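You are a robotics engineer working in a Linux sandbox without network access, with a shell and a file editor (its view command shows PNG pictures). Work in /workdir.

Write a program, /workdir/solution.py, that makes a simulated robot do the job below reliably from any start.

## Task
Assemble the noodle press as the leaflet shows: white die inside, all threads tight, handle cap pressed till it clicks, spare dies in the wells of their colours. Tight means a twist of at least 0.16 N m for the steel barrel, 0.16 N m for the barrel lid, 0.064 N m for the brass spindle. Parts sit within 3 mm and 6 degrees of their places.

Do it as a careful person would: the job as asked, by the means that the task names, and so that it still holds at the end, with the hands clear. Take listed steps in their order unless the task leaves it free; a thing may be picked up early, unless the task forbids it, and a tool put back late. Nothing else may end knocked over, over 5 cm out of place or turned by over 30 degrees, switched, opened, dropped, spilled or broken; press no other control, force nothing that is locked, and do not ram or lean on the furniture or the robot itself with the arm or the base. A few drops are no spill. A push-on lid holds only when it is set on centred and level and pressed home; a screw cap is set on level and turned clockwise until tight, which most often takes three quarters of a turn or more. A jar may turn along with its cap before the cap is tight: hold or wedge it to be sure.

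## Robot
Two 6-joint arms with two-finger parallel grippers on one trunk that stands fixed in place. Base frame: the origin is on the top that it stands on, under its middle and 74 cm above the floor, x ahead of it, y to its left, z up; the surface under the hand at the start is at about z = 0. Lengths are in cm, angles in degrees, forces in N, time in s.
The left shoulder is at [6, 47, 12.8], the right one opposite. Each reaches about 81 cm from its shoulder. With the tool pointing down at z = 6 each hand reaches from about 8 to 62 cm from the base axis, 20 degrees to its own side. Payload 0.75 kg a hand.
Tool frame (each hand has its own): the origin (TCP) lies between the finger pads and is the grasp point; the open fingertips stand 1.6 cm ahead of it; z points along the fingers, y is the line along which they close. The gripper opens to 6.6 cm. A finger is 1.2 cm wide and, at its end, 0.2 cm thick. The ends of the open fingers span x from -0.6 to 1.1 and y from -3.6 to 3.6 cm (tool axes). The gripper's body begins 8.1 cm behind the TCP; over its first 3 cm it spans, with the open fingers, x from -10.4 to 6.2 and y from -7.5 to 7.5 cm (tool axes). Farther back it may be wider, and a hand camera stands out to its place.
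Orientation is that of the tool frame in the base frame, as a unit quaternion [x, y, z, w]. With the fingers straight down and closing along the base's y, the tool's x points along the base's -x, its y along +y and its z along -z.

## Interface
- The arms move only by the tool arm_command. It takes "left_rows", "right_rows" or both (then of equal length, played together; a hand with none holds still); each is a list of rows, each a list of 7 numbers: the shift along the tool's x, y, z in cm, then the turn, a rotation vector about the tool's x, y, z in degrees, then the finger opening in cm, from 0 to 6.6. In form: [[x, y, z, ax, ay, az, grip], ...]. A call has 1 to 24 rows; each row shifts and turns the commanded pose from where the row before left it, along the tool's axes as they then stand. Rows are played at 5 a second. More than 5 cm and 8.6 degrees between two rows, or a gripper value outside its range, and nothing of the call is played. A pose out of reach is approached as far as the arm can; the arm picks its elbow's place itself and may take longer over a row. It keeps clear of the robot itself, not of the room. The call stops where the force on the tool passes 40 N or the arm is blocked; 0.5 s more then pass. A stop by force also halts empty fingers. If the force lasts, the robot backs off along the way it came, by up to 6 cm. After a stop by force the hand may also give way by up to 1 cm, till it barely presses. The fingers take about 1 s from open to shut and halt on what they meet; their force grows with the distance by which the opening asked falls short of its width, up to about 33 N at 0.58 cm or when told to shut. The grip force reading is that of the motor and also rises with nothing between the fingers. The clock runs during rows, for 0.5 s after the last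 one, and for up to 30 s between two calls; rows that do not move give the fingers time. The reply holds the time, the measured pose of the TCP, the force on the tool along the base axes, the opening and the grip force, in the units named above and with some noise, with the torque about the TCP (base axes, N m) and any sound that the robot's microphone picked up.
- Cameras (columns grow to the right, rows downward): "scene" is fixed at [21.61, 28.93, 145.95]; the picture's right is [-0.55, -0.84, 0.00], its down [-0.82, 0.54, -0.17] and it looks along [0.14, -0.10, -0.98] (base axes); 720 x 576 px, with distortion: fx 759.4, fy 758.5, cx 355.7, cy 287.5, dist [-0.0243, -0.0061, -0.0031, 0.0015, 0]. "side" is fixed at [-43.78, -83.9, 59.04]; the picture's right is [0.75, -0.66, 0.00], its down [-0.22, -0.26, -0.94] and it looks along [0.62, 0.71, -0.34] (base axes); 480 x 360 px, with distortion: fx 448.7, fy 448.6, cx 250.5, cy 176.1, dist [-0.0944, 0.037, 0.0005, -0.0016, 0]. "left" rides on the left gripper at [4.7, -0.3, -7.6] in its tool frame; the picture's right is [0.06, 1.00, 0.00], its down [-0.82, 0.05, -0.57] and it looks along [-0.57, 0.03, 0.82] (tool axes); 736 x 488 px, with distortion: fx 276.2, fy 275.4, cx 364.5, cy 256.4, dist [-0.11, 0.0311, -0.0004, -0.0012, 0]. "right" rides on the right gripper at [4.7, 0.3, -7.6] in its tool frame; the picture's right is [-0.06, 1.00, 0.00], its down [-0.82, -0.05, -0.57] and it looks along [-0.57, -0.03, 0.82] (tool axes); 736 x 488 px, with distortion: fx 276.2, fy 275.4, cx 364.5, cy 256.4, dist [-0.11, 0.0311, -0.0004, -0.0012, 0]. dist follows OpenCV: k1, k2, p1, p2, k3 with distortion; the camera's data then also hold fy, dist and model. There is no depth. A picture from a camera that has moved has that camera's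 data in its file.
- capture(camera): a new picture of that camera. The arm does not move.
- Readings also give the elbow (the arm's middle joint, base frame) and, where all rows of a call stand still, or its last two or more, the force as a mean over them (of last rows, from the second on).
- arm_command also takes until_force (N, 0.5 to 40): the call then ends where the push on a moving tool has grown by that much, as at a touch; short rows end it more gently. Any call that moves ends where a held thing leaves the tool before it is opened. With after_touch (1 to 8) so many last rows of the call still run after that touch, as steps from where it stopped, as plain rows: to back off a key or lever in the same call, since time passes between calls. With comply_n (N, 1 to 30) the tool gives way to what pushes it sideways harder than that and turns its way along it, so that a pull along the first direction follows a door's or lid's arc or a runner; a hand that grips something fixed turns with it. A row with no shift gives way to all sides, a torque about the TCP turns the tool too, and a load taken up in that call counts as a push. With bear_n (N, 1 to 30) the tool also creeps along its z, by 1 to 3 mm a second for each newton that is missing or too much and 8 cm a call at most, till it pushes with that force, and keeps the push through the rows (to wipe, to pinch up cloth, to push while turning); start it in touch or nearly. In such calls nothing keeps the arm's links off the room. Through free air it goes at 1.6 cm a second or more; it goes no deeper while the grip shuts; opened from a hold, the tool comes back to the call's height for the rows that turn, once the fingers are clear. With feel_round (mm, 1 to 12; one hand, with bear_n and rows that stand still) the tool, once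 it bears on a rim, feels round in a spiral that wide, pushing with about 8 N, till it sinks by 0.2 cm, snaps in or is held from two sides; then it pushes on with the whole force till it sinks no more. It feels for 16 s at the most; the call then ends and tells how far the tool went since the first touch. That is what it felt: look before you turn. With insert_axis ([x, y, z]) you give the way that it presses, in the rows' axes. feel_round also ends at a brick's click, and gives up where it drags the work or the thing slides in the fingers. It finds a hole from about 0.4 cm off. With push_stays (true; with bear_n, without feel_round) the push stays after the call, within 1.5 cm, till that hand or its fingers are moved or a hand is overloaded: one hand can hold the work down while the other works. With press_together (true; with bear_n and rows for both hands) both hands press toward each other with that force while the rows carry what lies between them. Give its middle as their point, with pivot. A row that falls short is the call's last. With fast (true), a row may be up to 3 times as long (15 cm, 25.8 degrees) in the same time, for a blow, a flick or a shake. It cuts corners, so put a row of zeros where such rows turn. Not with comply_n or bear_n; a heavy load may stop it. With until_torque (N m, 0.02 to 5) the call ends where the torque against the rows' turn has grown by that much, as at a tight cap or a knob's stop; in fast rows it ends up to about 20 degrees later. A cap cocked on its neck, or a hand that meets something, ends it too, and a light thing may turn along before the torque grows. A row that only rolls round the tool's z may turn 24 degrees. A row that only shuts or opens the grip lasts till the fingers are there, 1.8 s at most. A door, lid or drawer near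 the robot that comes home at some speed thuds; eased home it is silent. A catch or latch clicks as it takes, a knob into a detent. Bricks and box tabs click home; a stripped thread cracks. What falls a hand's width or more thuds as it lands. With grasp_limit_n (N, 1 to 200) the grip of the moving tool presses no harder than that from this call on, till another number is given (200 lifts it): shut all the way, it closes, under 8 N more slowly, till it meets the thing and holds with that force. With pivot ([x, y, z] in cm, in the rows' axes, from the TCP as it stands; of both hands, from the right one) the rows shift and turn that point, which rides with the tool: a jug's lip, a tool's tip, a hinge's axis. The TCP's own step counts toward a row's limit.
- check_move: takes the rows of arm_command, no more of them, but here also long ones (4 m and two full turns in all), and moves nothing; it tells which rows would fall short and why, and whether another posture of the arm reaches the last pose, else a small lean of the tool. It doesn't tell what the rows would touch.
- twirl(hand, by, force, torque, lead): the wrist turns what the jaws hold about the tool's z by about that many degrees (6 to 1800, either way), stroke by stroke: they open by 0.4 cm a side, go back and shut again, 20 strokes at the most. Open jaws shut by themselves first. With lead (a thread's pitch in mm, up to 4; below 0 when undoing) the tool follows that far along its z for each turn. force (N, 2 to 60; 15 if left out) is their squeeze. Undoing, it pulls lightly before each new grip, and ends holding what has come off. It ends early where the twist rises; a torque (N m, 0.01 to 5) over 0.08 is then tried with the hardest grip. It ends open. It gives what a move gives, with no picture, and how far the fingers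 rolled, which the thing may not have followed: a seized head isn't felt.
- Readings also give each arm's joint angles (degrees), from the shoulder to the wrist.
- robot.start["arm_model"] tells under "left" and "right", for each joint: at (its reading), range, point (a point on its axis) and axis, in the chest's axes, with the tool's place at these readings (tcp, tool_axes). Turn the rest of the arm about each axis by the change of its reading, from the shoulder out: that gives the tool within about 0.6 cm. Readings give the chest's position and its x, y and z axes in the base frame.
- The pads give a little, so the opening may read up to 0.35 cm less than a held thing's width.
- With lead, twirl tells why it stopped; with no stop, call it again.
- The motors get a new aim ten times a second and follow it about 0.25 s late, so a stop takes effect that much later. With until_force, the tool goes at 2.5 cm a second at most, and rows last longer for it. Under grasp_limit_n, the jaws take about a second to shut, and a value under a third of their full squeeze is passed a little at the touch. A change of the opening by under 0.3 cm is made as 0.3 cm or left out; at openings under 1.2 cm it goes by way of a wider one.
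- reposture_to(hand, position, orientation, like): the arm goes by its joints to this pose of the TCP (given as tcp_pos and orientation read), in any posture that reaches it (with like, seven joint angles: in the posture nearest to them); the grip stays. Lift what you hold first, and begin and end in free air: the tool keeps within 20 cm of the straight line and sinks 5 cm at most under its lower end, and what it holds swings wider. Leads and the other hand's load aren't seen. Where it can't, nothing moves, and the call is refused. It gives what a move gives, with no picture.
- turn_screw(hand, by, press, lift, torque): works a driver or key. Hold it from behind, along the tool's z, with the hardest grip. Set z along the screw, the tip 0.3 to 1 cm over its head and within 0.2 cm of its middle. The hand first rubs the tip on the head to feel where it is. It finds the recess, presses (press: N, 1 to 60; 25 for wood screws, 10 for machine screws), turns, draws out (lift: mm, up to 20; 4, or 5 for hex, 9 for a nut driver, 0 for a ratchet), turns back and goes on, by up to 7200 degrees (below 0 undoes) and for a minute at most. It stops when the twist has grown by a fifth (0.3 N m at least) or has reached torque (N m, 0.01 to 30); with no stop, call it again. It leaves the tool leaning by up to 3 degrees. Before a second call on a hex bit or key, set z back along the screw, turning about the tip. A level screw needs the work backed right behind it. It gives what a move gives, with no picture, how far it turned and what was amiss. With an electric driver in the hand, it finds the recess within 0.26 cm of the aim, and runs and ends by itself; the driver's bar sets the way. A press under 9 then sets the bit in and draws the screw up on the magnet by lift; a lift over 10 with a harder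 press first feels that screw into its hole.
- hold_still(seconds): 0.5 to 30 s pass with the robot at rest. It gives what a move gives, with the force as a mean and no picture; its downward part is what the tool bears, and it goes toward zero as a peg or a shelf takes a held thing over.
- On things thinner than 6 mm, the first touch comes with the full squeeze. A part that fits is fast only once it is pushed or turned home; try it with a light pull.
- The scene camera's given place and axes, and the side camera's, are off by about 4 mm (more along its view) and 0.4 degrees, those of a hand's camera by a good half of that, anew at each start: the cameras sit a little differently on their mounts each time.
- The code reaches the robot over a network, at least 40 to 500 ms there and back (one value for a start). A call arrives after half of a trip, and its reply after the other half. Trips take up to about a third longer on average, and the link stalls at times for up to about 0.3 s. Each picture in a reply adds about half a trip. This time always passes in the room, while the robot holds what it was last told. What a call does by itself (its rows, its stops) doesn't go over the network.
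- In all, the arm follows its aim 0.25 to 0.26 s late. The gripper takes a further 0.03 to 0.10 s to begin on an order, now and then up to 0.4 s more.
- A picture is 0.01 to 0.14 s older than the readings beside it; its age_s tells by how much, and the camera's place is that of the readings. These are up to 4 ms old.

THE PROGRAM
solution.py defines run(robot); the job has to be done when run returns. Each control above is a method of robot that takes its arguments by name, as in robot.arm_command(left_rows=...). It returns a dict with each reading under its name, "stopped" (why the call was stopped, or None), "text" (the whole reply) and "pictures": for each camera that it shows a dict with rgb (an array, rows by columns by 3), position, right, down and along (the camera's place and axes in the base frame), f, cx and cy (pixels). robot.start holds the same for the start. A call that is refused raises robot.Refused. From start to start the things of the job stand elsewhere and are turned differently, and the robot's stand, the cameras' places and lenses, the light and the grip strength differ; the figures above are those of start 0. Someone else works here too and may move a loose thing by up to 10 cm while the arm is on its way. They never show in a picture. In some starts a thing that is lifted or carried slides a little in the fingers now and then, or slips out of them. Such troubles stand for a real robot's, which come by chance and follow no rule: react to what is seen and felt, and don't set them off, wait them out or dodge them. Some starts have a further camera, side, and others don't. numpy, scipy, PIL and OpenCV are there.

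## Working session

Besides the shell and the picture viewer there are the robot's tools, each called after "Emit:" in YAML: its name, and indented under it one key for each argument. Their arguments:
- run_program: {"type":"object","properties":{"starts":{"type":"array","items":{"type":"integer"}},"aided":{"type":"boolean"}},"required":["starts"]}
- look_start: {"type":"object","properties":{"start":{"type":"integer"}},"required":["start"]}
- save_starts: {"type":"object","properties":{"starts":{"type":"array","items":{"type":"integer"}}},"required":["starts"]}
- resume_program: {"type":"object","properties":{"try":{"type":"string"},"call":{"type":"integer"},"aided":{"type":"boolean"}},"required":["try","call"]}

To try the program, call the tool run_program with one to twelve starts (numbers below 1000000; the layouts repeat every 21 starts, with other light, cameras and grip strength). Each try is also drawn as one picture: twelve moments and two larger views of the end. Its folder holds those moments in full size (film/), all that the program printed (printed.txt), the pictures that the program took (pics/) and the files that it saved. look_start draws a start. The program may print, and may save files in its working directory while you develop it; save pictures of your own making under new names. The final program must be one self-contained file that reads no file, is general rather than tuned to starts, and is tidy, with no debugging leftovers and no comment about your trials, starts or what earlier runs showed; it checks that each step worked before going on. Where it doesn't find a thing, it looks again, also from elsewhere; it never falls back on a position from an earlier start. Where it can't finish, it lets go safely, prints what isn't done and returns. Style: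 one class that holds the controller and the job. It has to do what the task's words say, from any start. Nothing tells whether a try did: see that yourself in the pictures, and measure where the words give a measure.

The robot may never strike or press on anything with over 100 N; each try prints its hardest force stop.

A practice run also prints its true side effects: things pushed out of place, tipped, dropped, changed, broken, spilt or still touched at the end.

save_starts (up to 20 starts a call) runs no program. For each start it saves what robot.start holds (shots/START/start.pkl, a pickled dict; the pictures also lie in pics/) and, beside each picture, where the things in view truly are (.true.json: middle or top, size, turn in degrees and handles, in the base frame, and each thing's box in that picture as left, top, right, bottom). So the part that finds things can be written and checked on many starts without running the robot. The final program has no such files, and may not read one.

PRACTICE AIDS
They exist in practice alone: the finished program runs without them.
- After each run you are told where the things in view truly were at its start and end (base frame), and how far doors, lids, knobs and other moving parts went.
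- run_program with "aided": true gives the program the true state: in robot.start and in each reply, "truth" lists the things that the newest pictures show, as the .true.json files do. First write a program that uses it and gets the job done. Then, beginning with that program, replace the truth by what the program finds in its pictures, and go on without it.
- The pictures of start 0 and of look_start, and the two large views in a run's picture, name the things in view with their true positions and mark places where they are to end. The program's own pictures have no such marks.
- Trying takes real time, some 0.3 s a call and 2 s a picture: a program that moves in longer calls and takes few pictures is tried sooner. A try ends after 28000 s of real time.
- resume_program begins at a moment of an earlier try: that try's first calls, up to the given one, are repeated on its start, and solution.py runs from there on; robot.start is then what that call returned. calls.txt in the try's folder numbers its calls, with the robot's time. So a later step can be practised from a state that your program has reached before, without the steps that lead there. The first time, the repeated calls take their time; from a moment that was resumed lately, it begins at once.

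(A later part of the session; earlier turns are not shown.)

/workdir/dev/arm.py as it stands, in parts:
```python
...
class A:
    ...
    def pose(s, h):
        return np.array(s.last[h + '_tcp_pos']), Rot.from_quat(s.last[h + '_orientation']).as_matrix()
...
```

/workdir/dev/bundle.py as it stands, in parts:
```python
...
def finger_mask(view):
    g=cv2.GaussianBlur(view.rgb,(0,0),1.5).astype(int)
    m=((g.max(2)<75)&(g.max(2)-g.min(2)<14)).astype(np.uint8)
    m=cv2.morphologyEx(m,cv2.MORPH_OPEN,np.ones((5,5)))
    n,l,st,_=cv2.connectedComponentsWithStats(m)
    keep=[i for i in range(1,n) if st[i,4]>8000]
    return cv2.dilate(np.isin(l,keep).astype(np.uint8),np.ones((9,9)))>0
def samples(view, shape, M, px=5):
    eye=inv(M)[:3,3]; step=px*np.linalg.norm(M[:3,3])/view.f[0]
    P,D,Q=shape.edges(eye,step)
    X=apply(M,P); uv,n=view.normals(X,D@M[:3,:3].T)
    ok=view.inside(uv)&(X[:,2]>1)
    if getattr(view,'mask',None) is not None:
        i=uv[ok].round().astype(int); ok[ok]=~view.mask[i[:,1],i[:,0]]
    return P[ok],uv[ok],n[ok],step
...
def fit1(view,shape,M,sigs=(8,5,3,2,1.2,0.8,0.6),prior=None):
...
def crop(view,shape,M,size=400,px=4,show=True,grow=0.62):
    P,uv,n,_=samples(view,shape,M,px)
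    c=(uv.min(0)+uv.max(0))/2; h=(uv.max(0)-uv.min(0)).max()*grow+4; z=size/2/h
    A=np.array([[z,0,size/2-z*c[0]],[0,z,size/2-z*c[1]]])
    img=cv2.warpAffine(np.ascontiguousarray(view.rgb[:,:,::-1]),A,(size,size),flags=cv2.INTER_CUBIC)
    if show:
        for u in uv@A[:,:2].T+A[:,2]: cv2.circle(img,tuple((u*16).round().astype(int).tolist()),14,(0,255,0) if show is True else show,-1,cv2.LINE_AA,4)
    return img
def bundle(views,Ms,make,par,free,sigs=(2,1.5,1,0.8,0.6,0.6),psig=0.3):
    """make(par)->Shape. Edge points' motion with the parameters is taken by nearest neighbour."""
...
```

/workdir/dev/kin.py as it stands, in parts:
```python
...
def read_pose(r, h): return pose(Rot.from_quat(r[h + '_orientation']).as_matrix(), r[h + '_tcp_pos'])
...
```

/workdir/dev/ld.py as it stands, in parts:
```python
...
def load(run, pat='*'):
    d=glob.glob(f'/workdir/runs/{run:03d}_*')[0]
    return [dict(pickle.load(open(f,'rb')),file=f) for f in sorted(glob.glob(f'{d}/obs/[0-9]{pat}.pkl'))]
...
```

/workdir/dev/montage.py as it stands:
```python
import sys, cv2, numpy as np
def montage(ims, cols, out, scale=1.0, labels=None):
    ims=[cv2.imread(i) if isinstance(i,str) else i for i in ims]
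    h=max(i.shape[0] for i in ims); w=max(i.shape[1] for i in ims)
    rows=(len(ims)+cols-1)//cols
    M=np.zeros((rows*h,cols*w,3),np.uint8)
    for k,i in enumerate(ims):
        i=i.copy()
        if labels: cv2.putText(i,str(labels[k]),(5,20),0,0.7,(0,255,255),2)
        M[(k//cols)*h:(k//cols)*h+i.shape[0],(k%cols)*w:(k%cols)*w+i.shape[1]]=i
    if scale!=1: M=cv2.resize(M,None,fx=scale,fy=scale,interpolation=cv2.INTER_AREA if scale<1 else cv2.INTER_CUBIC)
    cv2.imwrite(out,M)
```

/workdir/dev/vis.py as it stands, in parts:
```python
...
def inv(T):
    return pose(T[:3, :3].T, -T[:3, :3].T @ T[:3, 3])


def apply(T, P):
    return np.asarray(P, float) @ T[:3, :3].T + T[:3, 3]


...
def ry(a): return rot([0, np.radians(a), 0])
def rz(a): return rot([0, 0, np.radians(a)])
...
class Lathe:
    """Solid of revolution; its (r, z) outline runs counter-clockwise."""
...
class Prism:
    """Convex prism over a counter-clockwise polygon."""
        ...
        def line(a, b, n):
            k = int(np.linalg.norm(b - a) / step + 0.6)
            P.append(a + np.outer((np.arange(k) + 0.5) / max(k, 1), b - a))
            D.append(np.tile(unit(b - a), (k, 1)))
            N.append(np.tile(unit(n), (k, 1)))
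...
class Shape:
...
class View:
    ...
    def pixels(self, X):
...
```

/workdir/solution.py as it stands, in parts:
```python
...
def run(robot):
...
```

View /workdir/out/m.png

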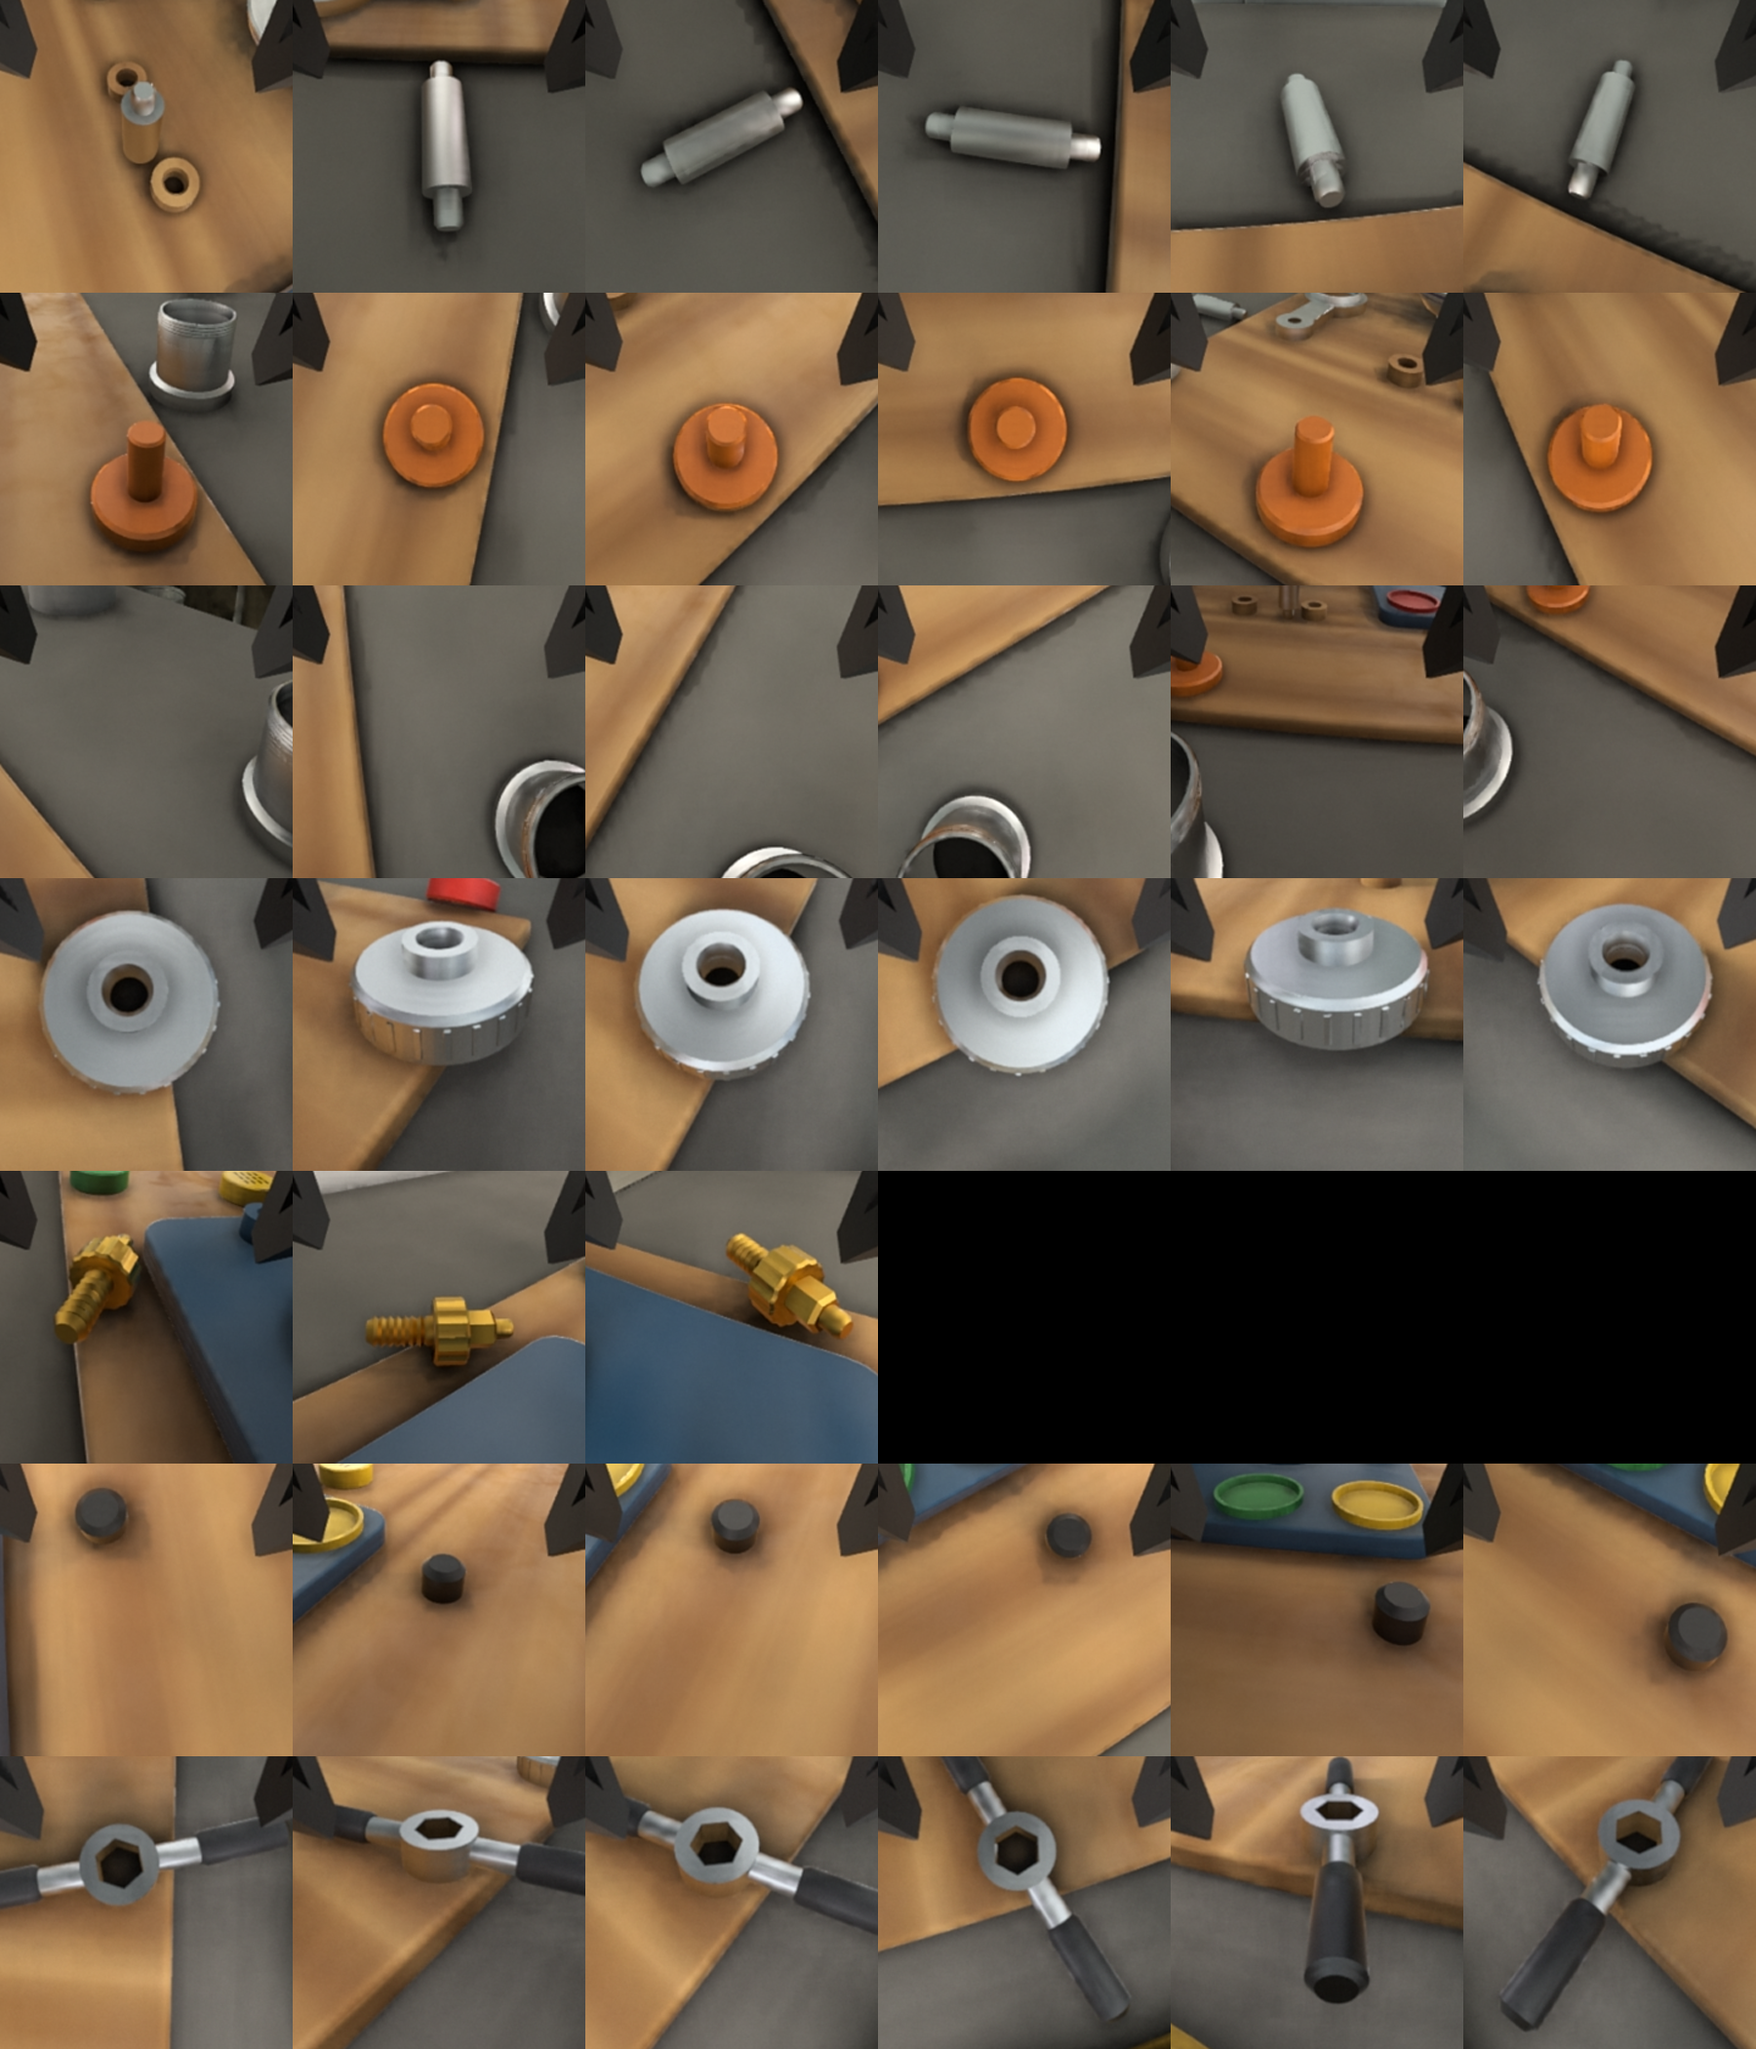

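```bash
cd /workdir
cd dev; python3 -c "
from montage import *; from ld import *
ims=[]
O=load(7,'*bridge'); ims+=[cv2.resize(bgr(o)[::-1,::-1][488-290:488,371-220:371+220],None,fx=1.33,fy=1.33,interpolation=cv2.INTER_CUBIC) for o in (O[1],O[3],O[4])]
O=load(7,'*bowl')[3:5]+load(7,'*barrel')[0:1]; ims+=[cv2.resize(bgr(o)[::-1,::-1][488-290:488,371-220:371+220],None,fx=1.33,fy=1.33,interpolation=cv2.INTER_CUBIC) for o in O]
O=load(7,'*fing'); ims+=[cv2.resize(np.clip(bgr(o)*2.5,0,255).astype(np.uint8),(585,386),interpolation=cv2.INTER_AREA) for o in (O[0],O[4],O[6])]
print([o['read'][o['cam']+'_width'] for o in O])
montage(ims,3,'../out/m.png')
"
```

```text
[6.59, 5.51, 4.4, 3.29, 2.18, 1.18, 0.0, 6.59, 5.51, 4.4, 3.29, 2.18, 1.18, 0.0]
```

View /workdir/out/m.png

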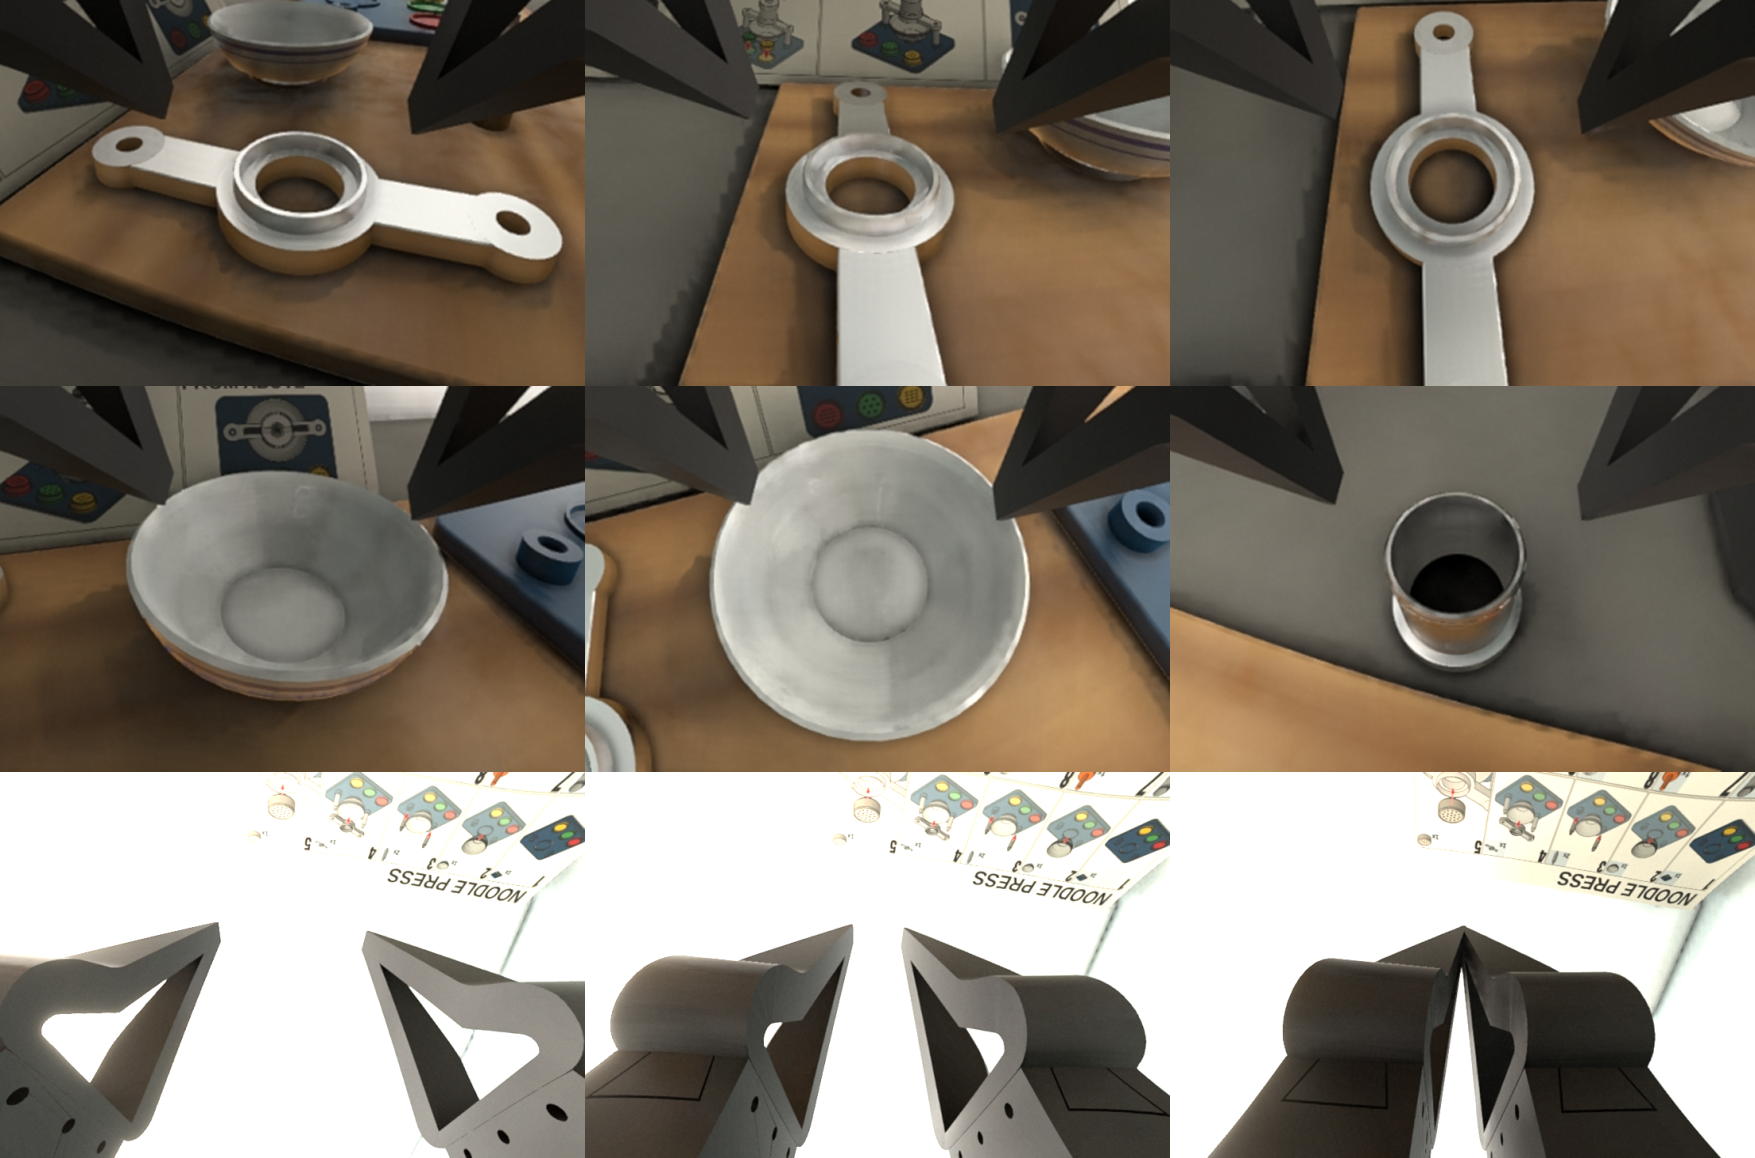

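```bash
cd /workdir/dev; cat > fing1.py <<'EOF'
from montage import *; from ld import *; from kin import *
def plane(v,Tc,y,res=50):
    zs=np.arange(-8,2.5,1/res); xs=np.arange(4,-4,-1/res)
    X,Z=np.meshgrid(xs,zs,indexing='ij'); P=np.stack([X,0*X+y,Z],-1)
    uv=v.pixels(apply(inv(Tc),P)).astype(np.float32)
    return cv2.remap(v.rgb[:,:,::-1].copy(),uv,None,cv2.INTER_LINEAR)
acc={}; mounts={'left':[],'right':[]}
for s in range(40):
    S=pickle.load(open(f'../shots/{s}/start.pkl','rb'))
    for h in ('left','right'):
        v=View(S['pictures'][h]); Tc=inv(read_pose(S,h))@v.T; mounts[h].append(Tc)
        for sg in (-1,1): acc.setdefault((h,sg),[]).append(plane(v,Tc,sg*3.3))
np.set_printoptions(precision=4,suppress=True)
for h in mounts: print(h,np.mean(mounts[h],0),np.std(mounts[h],0)[:3,3])
ims=[]
for k,a in acc.items():
    m=np.clip(np.median(a,0)*2.5,0,255).astype(np.uint8)
    for z in range(-8,3): cv2.line(m,((z+8)*50,0),((z+8)*50,400),(0,0,255) if z==0 else (255,160,0),1)
    for x in range(-4,5): cv2.line(m,(0,(4-x)*50),(525,(4-x)*50),(0,0,255) if x==0 else (255,160,0),1)
    ims.append(m)
O=load(7,'*fing'); v=View(O[0]['pic']); Tc=inv(read_pose(O[0]['read'],'left'))@v.T
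for sg in(-1,1): ims.append(np.clip(plane(v,Tc,sg*3.3)*2.5,0,255).astype(np.uint8))
montage(ims,3,'../out/m.png')
EOF
python3 fing1.py
```

```text
left [[ 0.06   -0.8167 -0.5739  4.708 ]
 [ 0.9982  0.0489  0.0348 -0.268 ]
 [-0.0004 -0.5749  0.8182 -7.5235]
 [ 0.      0.      0.      1.    ]] [0.0547 0.0481 0.0171]
right [[-0.0598 -0.8169 -0.5737  4.676 ]
 [ 0.9982 -0.0488 -0.0345  0.293 ]
 [ 0.0002 -0.5748  0.8183 -7.5946]
 [ 0.      0.      0.      1.    ]] [0.0927 0.1068 0.014 ]
```

View /workdir/out/m.png

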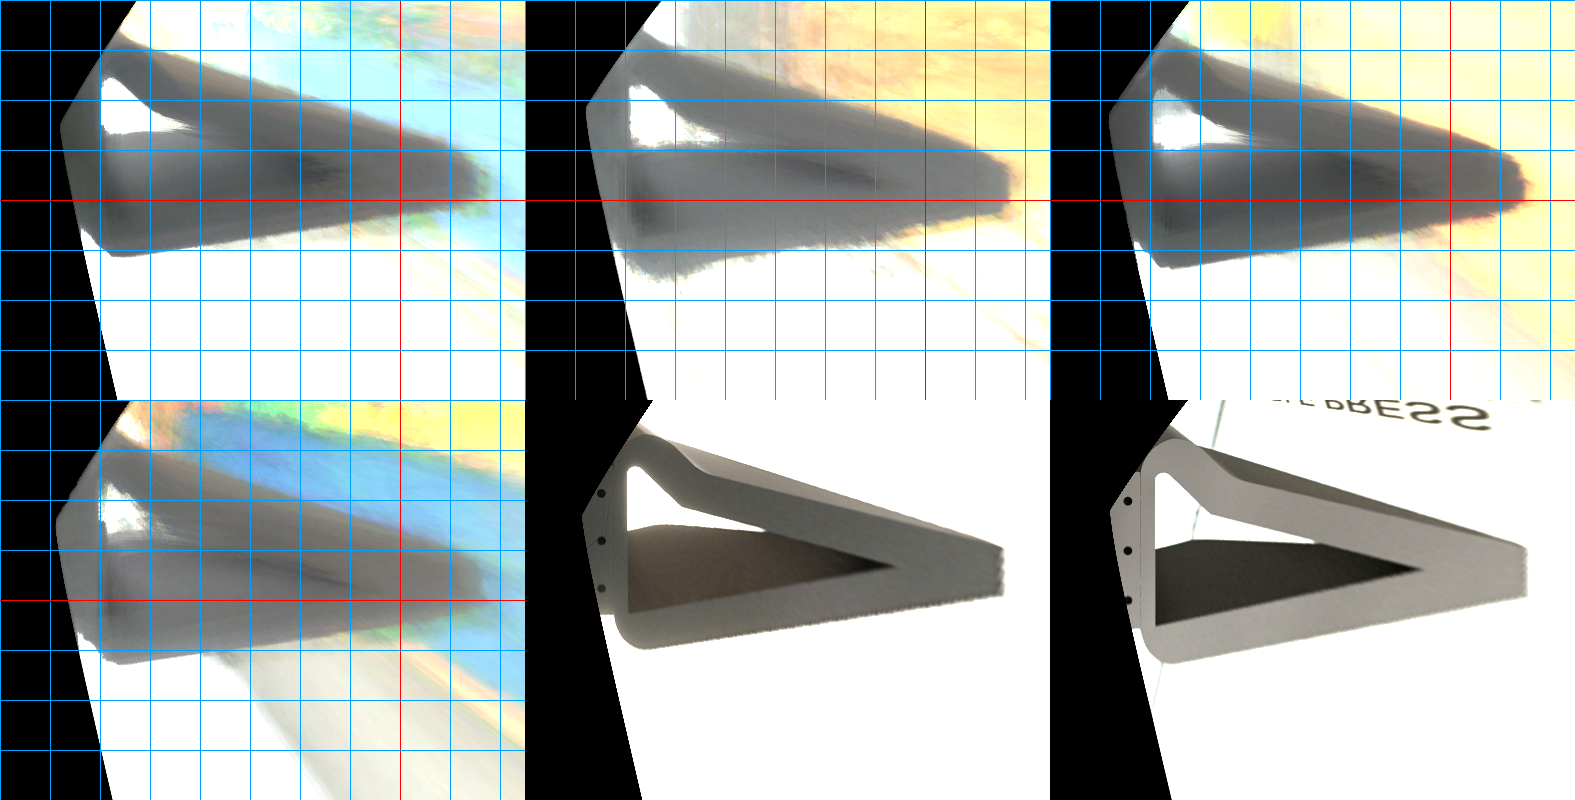

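```bash
cd /workdir/dev; cat > parts0.py <<'EOF'
from bundle import *; from fit_foot import at
def pillar(p): 
    a,b,c,R,h=p['pr'],p['pl'],p['ch'],p['R'],3.45
    return Shape(Lathe([(0,-h),(a-c,-h),(a,-h+p['cz']),(a,-h+b),(R,-h+b),(R,h-b),(a,h-b),(a,h-p['cz']),(a-c,h),(0,h)]))
def piston(p):
    R,h,c,r,H=p['R'],p['h'],p['c'],p['r'],p['H']
    return Shape(Lathe([(0,0),(R-c,0),(R,c),(R,h-c),(R-c,h),(r,h),(r,H-c),(r-c,H),(0,H)]))
def die(p):
    R,h,c=p['R'],p['h'],p['c']
    return Shape(Lathe([(0,0),(R-c,0),(R,c),(R,h-c),(R-c,h),(0,h)]))
def barrel(p):
    return Shape(Lathe([(2.55,0),(p['R'],0),(p['R'],p['f1']),(p['ro'],p['f2']),(p['ro'],p['H']),(p['ri'],p['H']),(p['ri'],0.9),(2.55,0.9)]))
def lid(p):
    return Shape(Lathe([(2.5,0),(p['R'],0),(p['R'],p['h1']),(p['r2'],p['h2']),(p['rb'],p['h2']),(p['rb'],p['H']),(p['ri'],p['H']),(p['ri'],1.0),(2.5,1.0)]))
def cap(p):
    return Shape(Lathe([(0,0),(p['R'],0),(p['R'],p['h1']),(p['r2'],p['H']),(0,p['H'])]))
def hexagon(r,a=0): return [(r/np.cos(np.pi/6)*np.cos(t),r/np.cos(np.pi/6)*np.sin(t)) for t in np.radians(np.arange(6)*60+a)]
def spindle(p):
    a,z1,z2,z3,H=p['rt'],p['z1'],p['z2'],p['z3'],p['H']
    return Shape(Lathe([(0,0),(a-0.17,0),(a,0.25),(a,z1),(p['R'],z1),(p['R'],z2),(p['hx'],z2),(p['hx'],z3),(p['rp'],z3),(p['rp'],H-0.25),(p['rp']-0.14,H),(0,H)]))
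def handle(p):
    h=p['h']/2; g=[(0,1.2),(p['rr'],1.2),(p['rr'],p['g0']),(p['rg'],p['g0']),(p['rg'],p['L']-0.2),(p['rg']-0.2,p['L']),(0,p['L'])]
    return Shape(Lathe([(p['ri'],-h),(p['R'],-h),(p['R'],h),(p['ri'],h)],mute=[0,3]),Lathe(g,pose(ry(90)),mute=[1]),Lathe(g,pose(ry(-90)),mute=[1]))
def bridge(p):
    t=p['t']; w=p['w']
    return Shape(Lathe([(p['rh'],0),(p['R'],0),(p['R'],t),(p['ro'],t),(p['ro'],p['H']),(p['ri'],p['H']),(p['ri'],p['seat']),(p['rh'],p['seat'])]),
       *[Lathe([(p['ei'],0),(p['eo'],0),(p['eo'],t),(p['ei'],t)],at(s*7.6,0)) for s in(-1,1)],
       *[Prism([(a,-w),(a+4,-w),(a+4,w),(a,w)],0,t+0.001,mute=[1,3]) for a in(2.7,-6.7)])
def bowl(p):
    return Shape(Lathe([(0,0),(p['r0'],0),(p['r0']+0.05,0.3),(p['r1'],1.3),(p['r2'],2.6),(p['R'],p['h1']),(p['ri'],p['H']),(p['r2']-0.3,2.7),(p['r1']-0.3,1.5),(p['rf'],p['zf']),(0,p['zf'])]))
P=dict(pillar=(pillar,dict(pr=.5,pl=1.1,ch=.1,cz=.15,R=.9),[]),
 piston=(piston,dict(R=2.1,h=1,c=.12,r=.7,H=3.8),['R']),
 die=(die,dict(R=2.1,h=1.6,c=.1),['R']),
 barrel=(barrel,dict(R=2.95,f1=.9,f2=1.2,ro=2.4,ri=2.2,H=5.8),['R']),
 lid=(lid,dict(R=2.87,h1=1.3,r2=2.65,h2=1.5,rb=1.1,H=2.3,ri=.68),['H']),
 cap=(cap,dict(R=1,h1=1.2,r2=.7,H=1.5),['R']),
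 spindle=(spindle,dict(rt=.55,z1=2.6,z2=3.8,z3=5.0,H=5.8,R=1.27,hx=.6,rp=.38),['H']),
 handle=(handle,dict(h=1.2,rr=.42,g0=2.7,rg=.58,L=5.8,ri=.7,R=1.35),['L']),
 bridge=(bridge,dict(t=1.0,w=1.15,rh=1.7,R=3.1,ro=2.45,H=1.8,ri=2.2,seat=1.0,ei=.6,eo=1.5),[]),
 bowl=(bowl,dict(r0=2.8,r1=4.0,r2=4.9,R=5.45,h1=3.95,ri=5.2,H=4.1,rf=2.5,zf=.5),['H']))
EOF
cat > fit_parts.py <<'EOF'
from parts0 import *; from ld import *; from montage import *; import sys
W=dict(pillar=[at(30.6,27.1,4.65),pose(rz(5)@ry(90),(33.5,50.1,.9))],piston=[at(20.3,32.2,1.2)],die=[at(22.5,45.3,1.2),at(48.8,-8.9,1.2)],barrel=[at(8.7,29.6,0),at(13.5,23.6,0)],lid=[at(43.7,-27.1,1.2)],cap=[at(26,1.8,1.2)],
 spindle=[pose(rz(a)@ry(90),(50.4,3.3,2.5))@at(0,0,-2.9) for a in range(0,360,15)],handle=[pose(rz(-75),(33,-26.4,1.8))],bridge=[at(40.5,40.8,1.2)],bowl=[at(44.3,28.6,1.2)])
ims=[]; out={}
for n in sys.argv[1:]:
    make,par,fixed=P[n]; sh=make(par); V=[];Ms=[]
    for o in load(7,'*'+n):
        v=View(o['pic']); v.mask=finger_mask(v) if n not in('cap','handle','barrel') else None; best=(None,0)
        for w in W[n]:
            M0=inv(v.T)@w
            if len(samples(v,sh,M0)[0])<30 or M0[2,3]>19: continue
            for k in range(8 if n!='spindle' else 2):
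                d=np.random.RandomState(k).randn(3)*0.4*(k>0)
                M,s=fit1(v,sh,pose(None,d)@M0,sigs=(8,5,3,2,1.2),prior=[.7,.7,.7,.03,.03,.03])
                if s>best[1]: best=(M,s)
        if best[1]>0.5: V.append(v);Ms.append(best[0])
        print('%.2f'%best[1],end=' ')
    print(n)
    par,Ms=bundle(V,Ms,make,par,[k for k in par if k not in fixed],sigs=(2,1.5,1.2,1,0.8,0.7,0.6),psig=0.1)
    sh=make(par); print('  ',np.round([(v.T@M)[:3,3] for v,M in zip(V,Ms)],1).tolist())
    ims+=[crop(V[i],sh,Ms[i],400,4,grow=0.53) for i in (1,len(V)-2)]
montage(ims,4,'../out/m.png')
EOF
time python3 fit_parts.py pillar piston die barrel lid cap spindle handle bridge bowl
```

```text
0.75 0.73 0.71 0.72 0.77 0.77 0.69 0.76 0.05 0.03 0.03 0.09 0.07 pillar
pr=0.478(0.010) pl=1.154(0.042) ch=0.070(0.100) cz=0.043(0.058) R=0.894(0.016)
   [[30.9, 27.2, 4.6], [30.6, 27.2, 4.4], [30.9, 27.4, 4.8], [30.6, 27.3, 4.5], [30.7, 27.4, 4.7], [30.5, 27.6, 4.6], [30.8, 27.0, 4.7], [30.6, 27.1, 4.7]]
0.69 0.74 0.76 0.74 0.74 0.73 0.77 piston
h=0.951(0.018) c=-0.000(0.004) r=0.692(0.003) H=3.873(0.035)
   [[20.6, 32.2, 1.0], [20.5, 32.3, 0.9], [20.7, 32.4, 1.1], [20.5, 32.6, 1.1], [20.3, 32.5, 1.0], [20.5, 32.2, 1.1], [20.3, 32.3, 1.0]]
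0.85 0.84 0.81 0.79 0.77 0.81 0.81 0.76 0.76 0.80 0.79 0.82 0.80 die
h=1.344(0.011) c=0.000(0.002)
   [[22.7, 45.4, 1.2], [22.5, 45.4, 1.2], [22.5, 45.7, 1.6], [22.4, 45.6, 1.5], [22.3, 45.5, 1.4], [22.5, 45.3, 1.5], [22.4, 45.3, 1.5], [48.6, -9.0, 1.3], [48.6, -9.1, 1.1], [48.9, -9.0, 1.5], [48.8, -8.8, 1.3], [48.9, -8.7, 1.7], [48.6, -8.7, 1.4]]
0.79 0.60 0.76 0.84 0.72 0.73 0.71 barrel
f1=1.322(0.021) f2=1.475(0.023) ro=2.510(0.004) ri=2.356(0.005) H=6.038(0.020)
   [[13.8, 23.5, -0.7], [9.1, 29.8, -0.8], [9.5, 29.9, -0.6], [9.4, 30.1, -0.7], [9.2, 30.2, -0.6], [9.3, 29.8, -0.4], [9.1, 30.0, -0.5]]
0.62 0.65 0.67 0.68 0.64 0.67 0.68 0.66 lid
R=2.887(0.010) h1=1.286(0.006) r2=2.689(0.009) h2=1.506(0.005) rb=1.195(0.005) ri=0.759(0.004)
   [[43.4, -27.1, 1.2], [43.4, -27.4, 1.1], [43.7, -27.0, 1.3], [43.8, -27.4, 1.4], [43.7, -27.0, 1.3], [43.6, -26.9, 1.1], [44.0, -27.0, 1.6], [43.6, -26.8, 1.4]]
0.75 0.78 0.77 0.80 0.79 0.74 0.81 0.75 cap
h1=1.231(0.026) r2=0.705(0.006) H=1.572(0.027)
   [[26.1, 1.6, 0.9], [25.9, 1.5, 0.5], [26.2, 1.8, 1.0], [26.1, 1.5, 0.5], [26.2, 1.9, 0.8], [26.0, 1.9, 0.8], [26.2, 1.8, 0.8], [25.9, 1.9, 0.9]]
0.61 0.54 0.56 spindle
rt=0.581(0.007) z1=2.651(0.015) z2=3.841(0.017) z3=4.909(0.020) R=1.283(0.011) hx=0.730(0.010) rp=0.407(0.013)
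   [[52.0, 5.7, 2.0], [52.1, 5.8, 2.2], [51.8, 5.8, 2.5]]
0.67 0.61 0.59 0.58 0.53 0.61 0.62 0.58 handle
h=1.208(0.011) rr=0.443(0.003) g0=2.604(0.005) rg=0.562(0.002) ri=0.700(0.100) R=1.250(0.003)
   [[32.7, -26.5, 1.8], [32.7, -26.8, 1.6], [33.0, -26.3, 1.8], [33.2, -26.7, 1.9], [33.0, -26.3, 1.8], [32.8, -26.2, 1.7], [33.3, -26.2, 2.1], [32.8, -26.1, 1.9]]
0.78 0.79 0.74 0.71 0.75 0.76 0.69 0.76 bridge
t=1.033(0.007) w=1.185(0.003) rh=1.682(0.004) R=3.102(0.003) ro=2.444(0.003) H=1.754(0.008) ri=2.256(0.003) seat=1.013(0.009) ei=0.561(0.004) eo=1.502(0.003)
   [[40.6, 41.0, 1.2], [40.5, 40.9, 1.0], [40.6, 41.1, 1.4], [40.4, 40.9, 1.1], [40.4, 41.1, 1.3], [40.3, 41.0, 1.3], [40.5, 40.8, 1.4], [40.4, 40.8, 1.3]]
0.71 0.72 0.73 0.69 0.70 0.69 0.67 0.70 bowl
r0=2.800(0.100) r1=4.000(0.100) r2=4.968(0.012) R=5.376(0.010) h1=3.873(0.008) ri=5.248(0.010) rf=2.391(0.006) zf=0.646(0.012)
   [[44.6, 28.9, 1.5], [44.4, 29.0, 1.2], [44.4, 28.9, 1.7], [44.0, 28.8, 1.2], [44.1, 29.0, 1.5], [44.2, 28.9, 1.6], [44.1, 28.4, 1.5], [44.2, 28.4, 1.6]]
real	0m26.748s
user	0m26.160s
sys	0m0.286s
```

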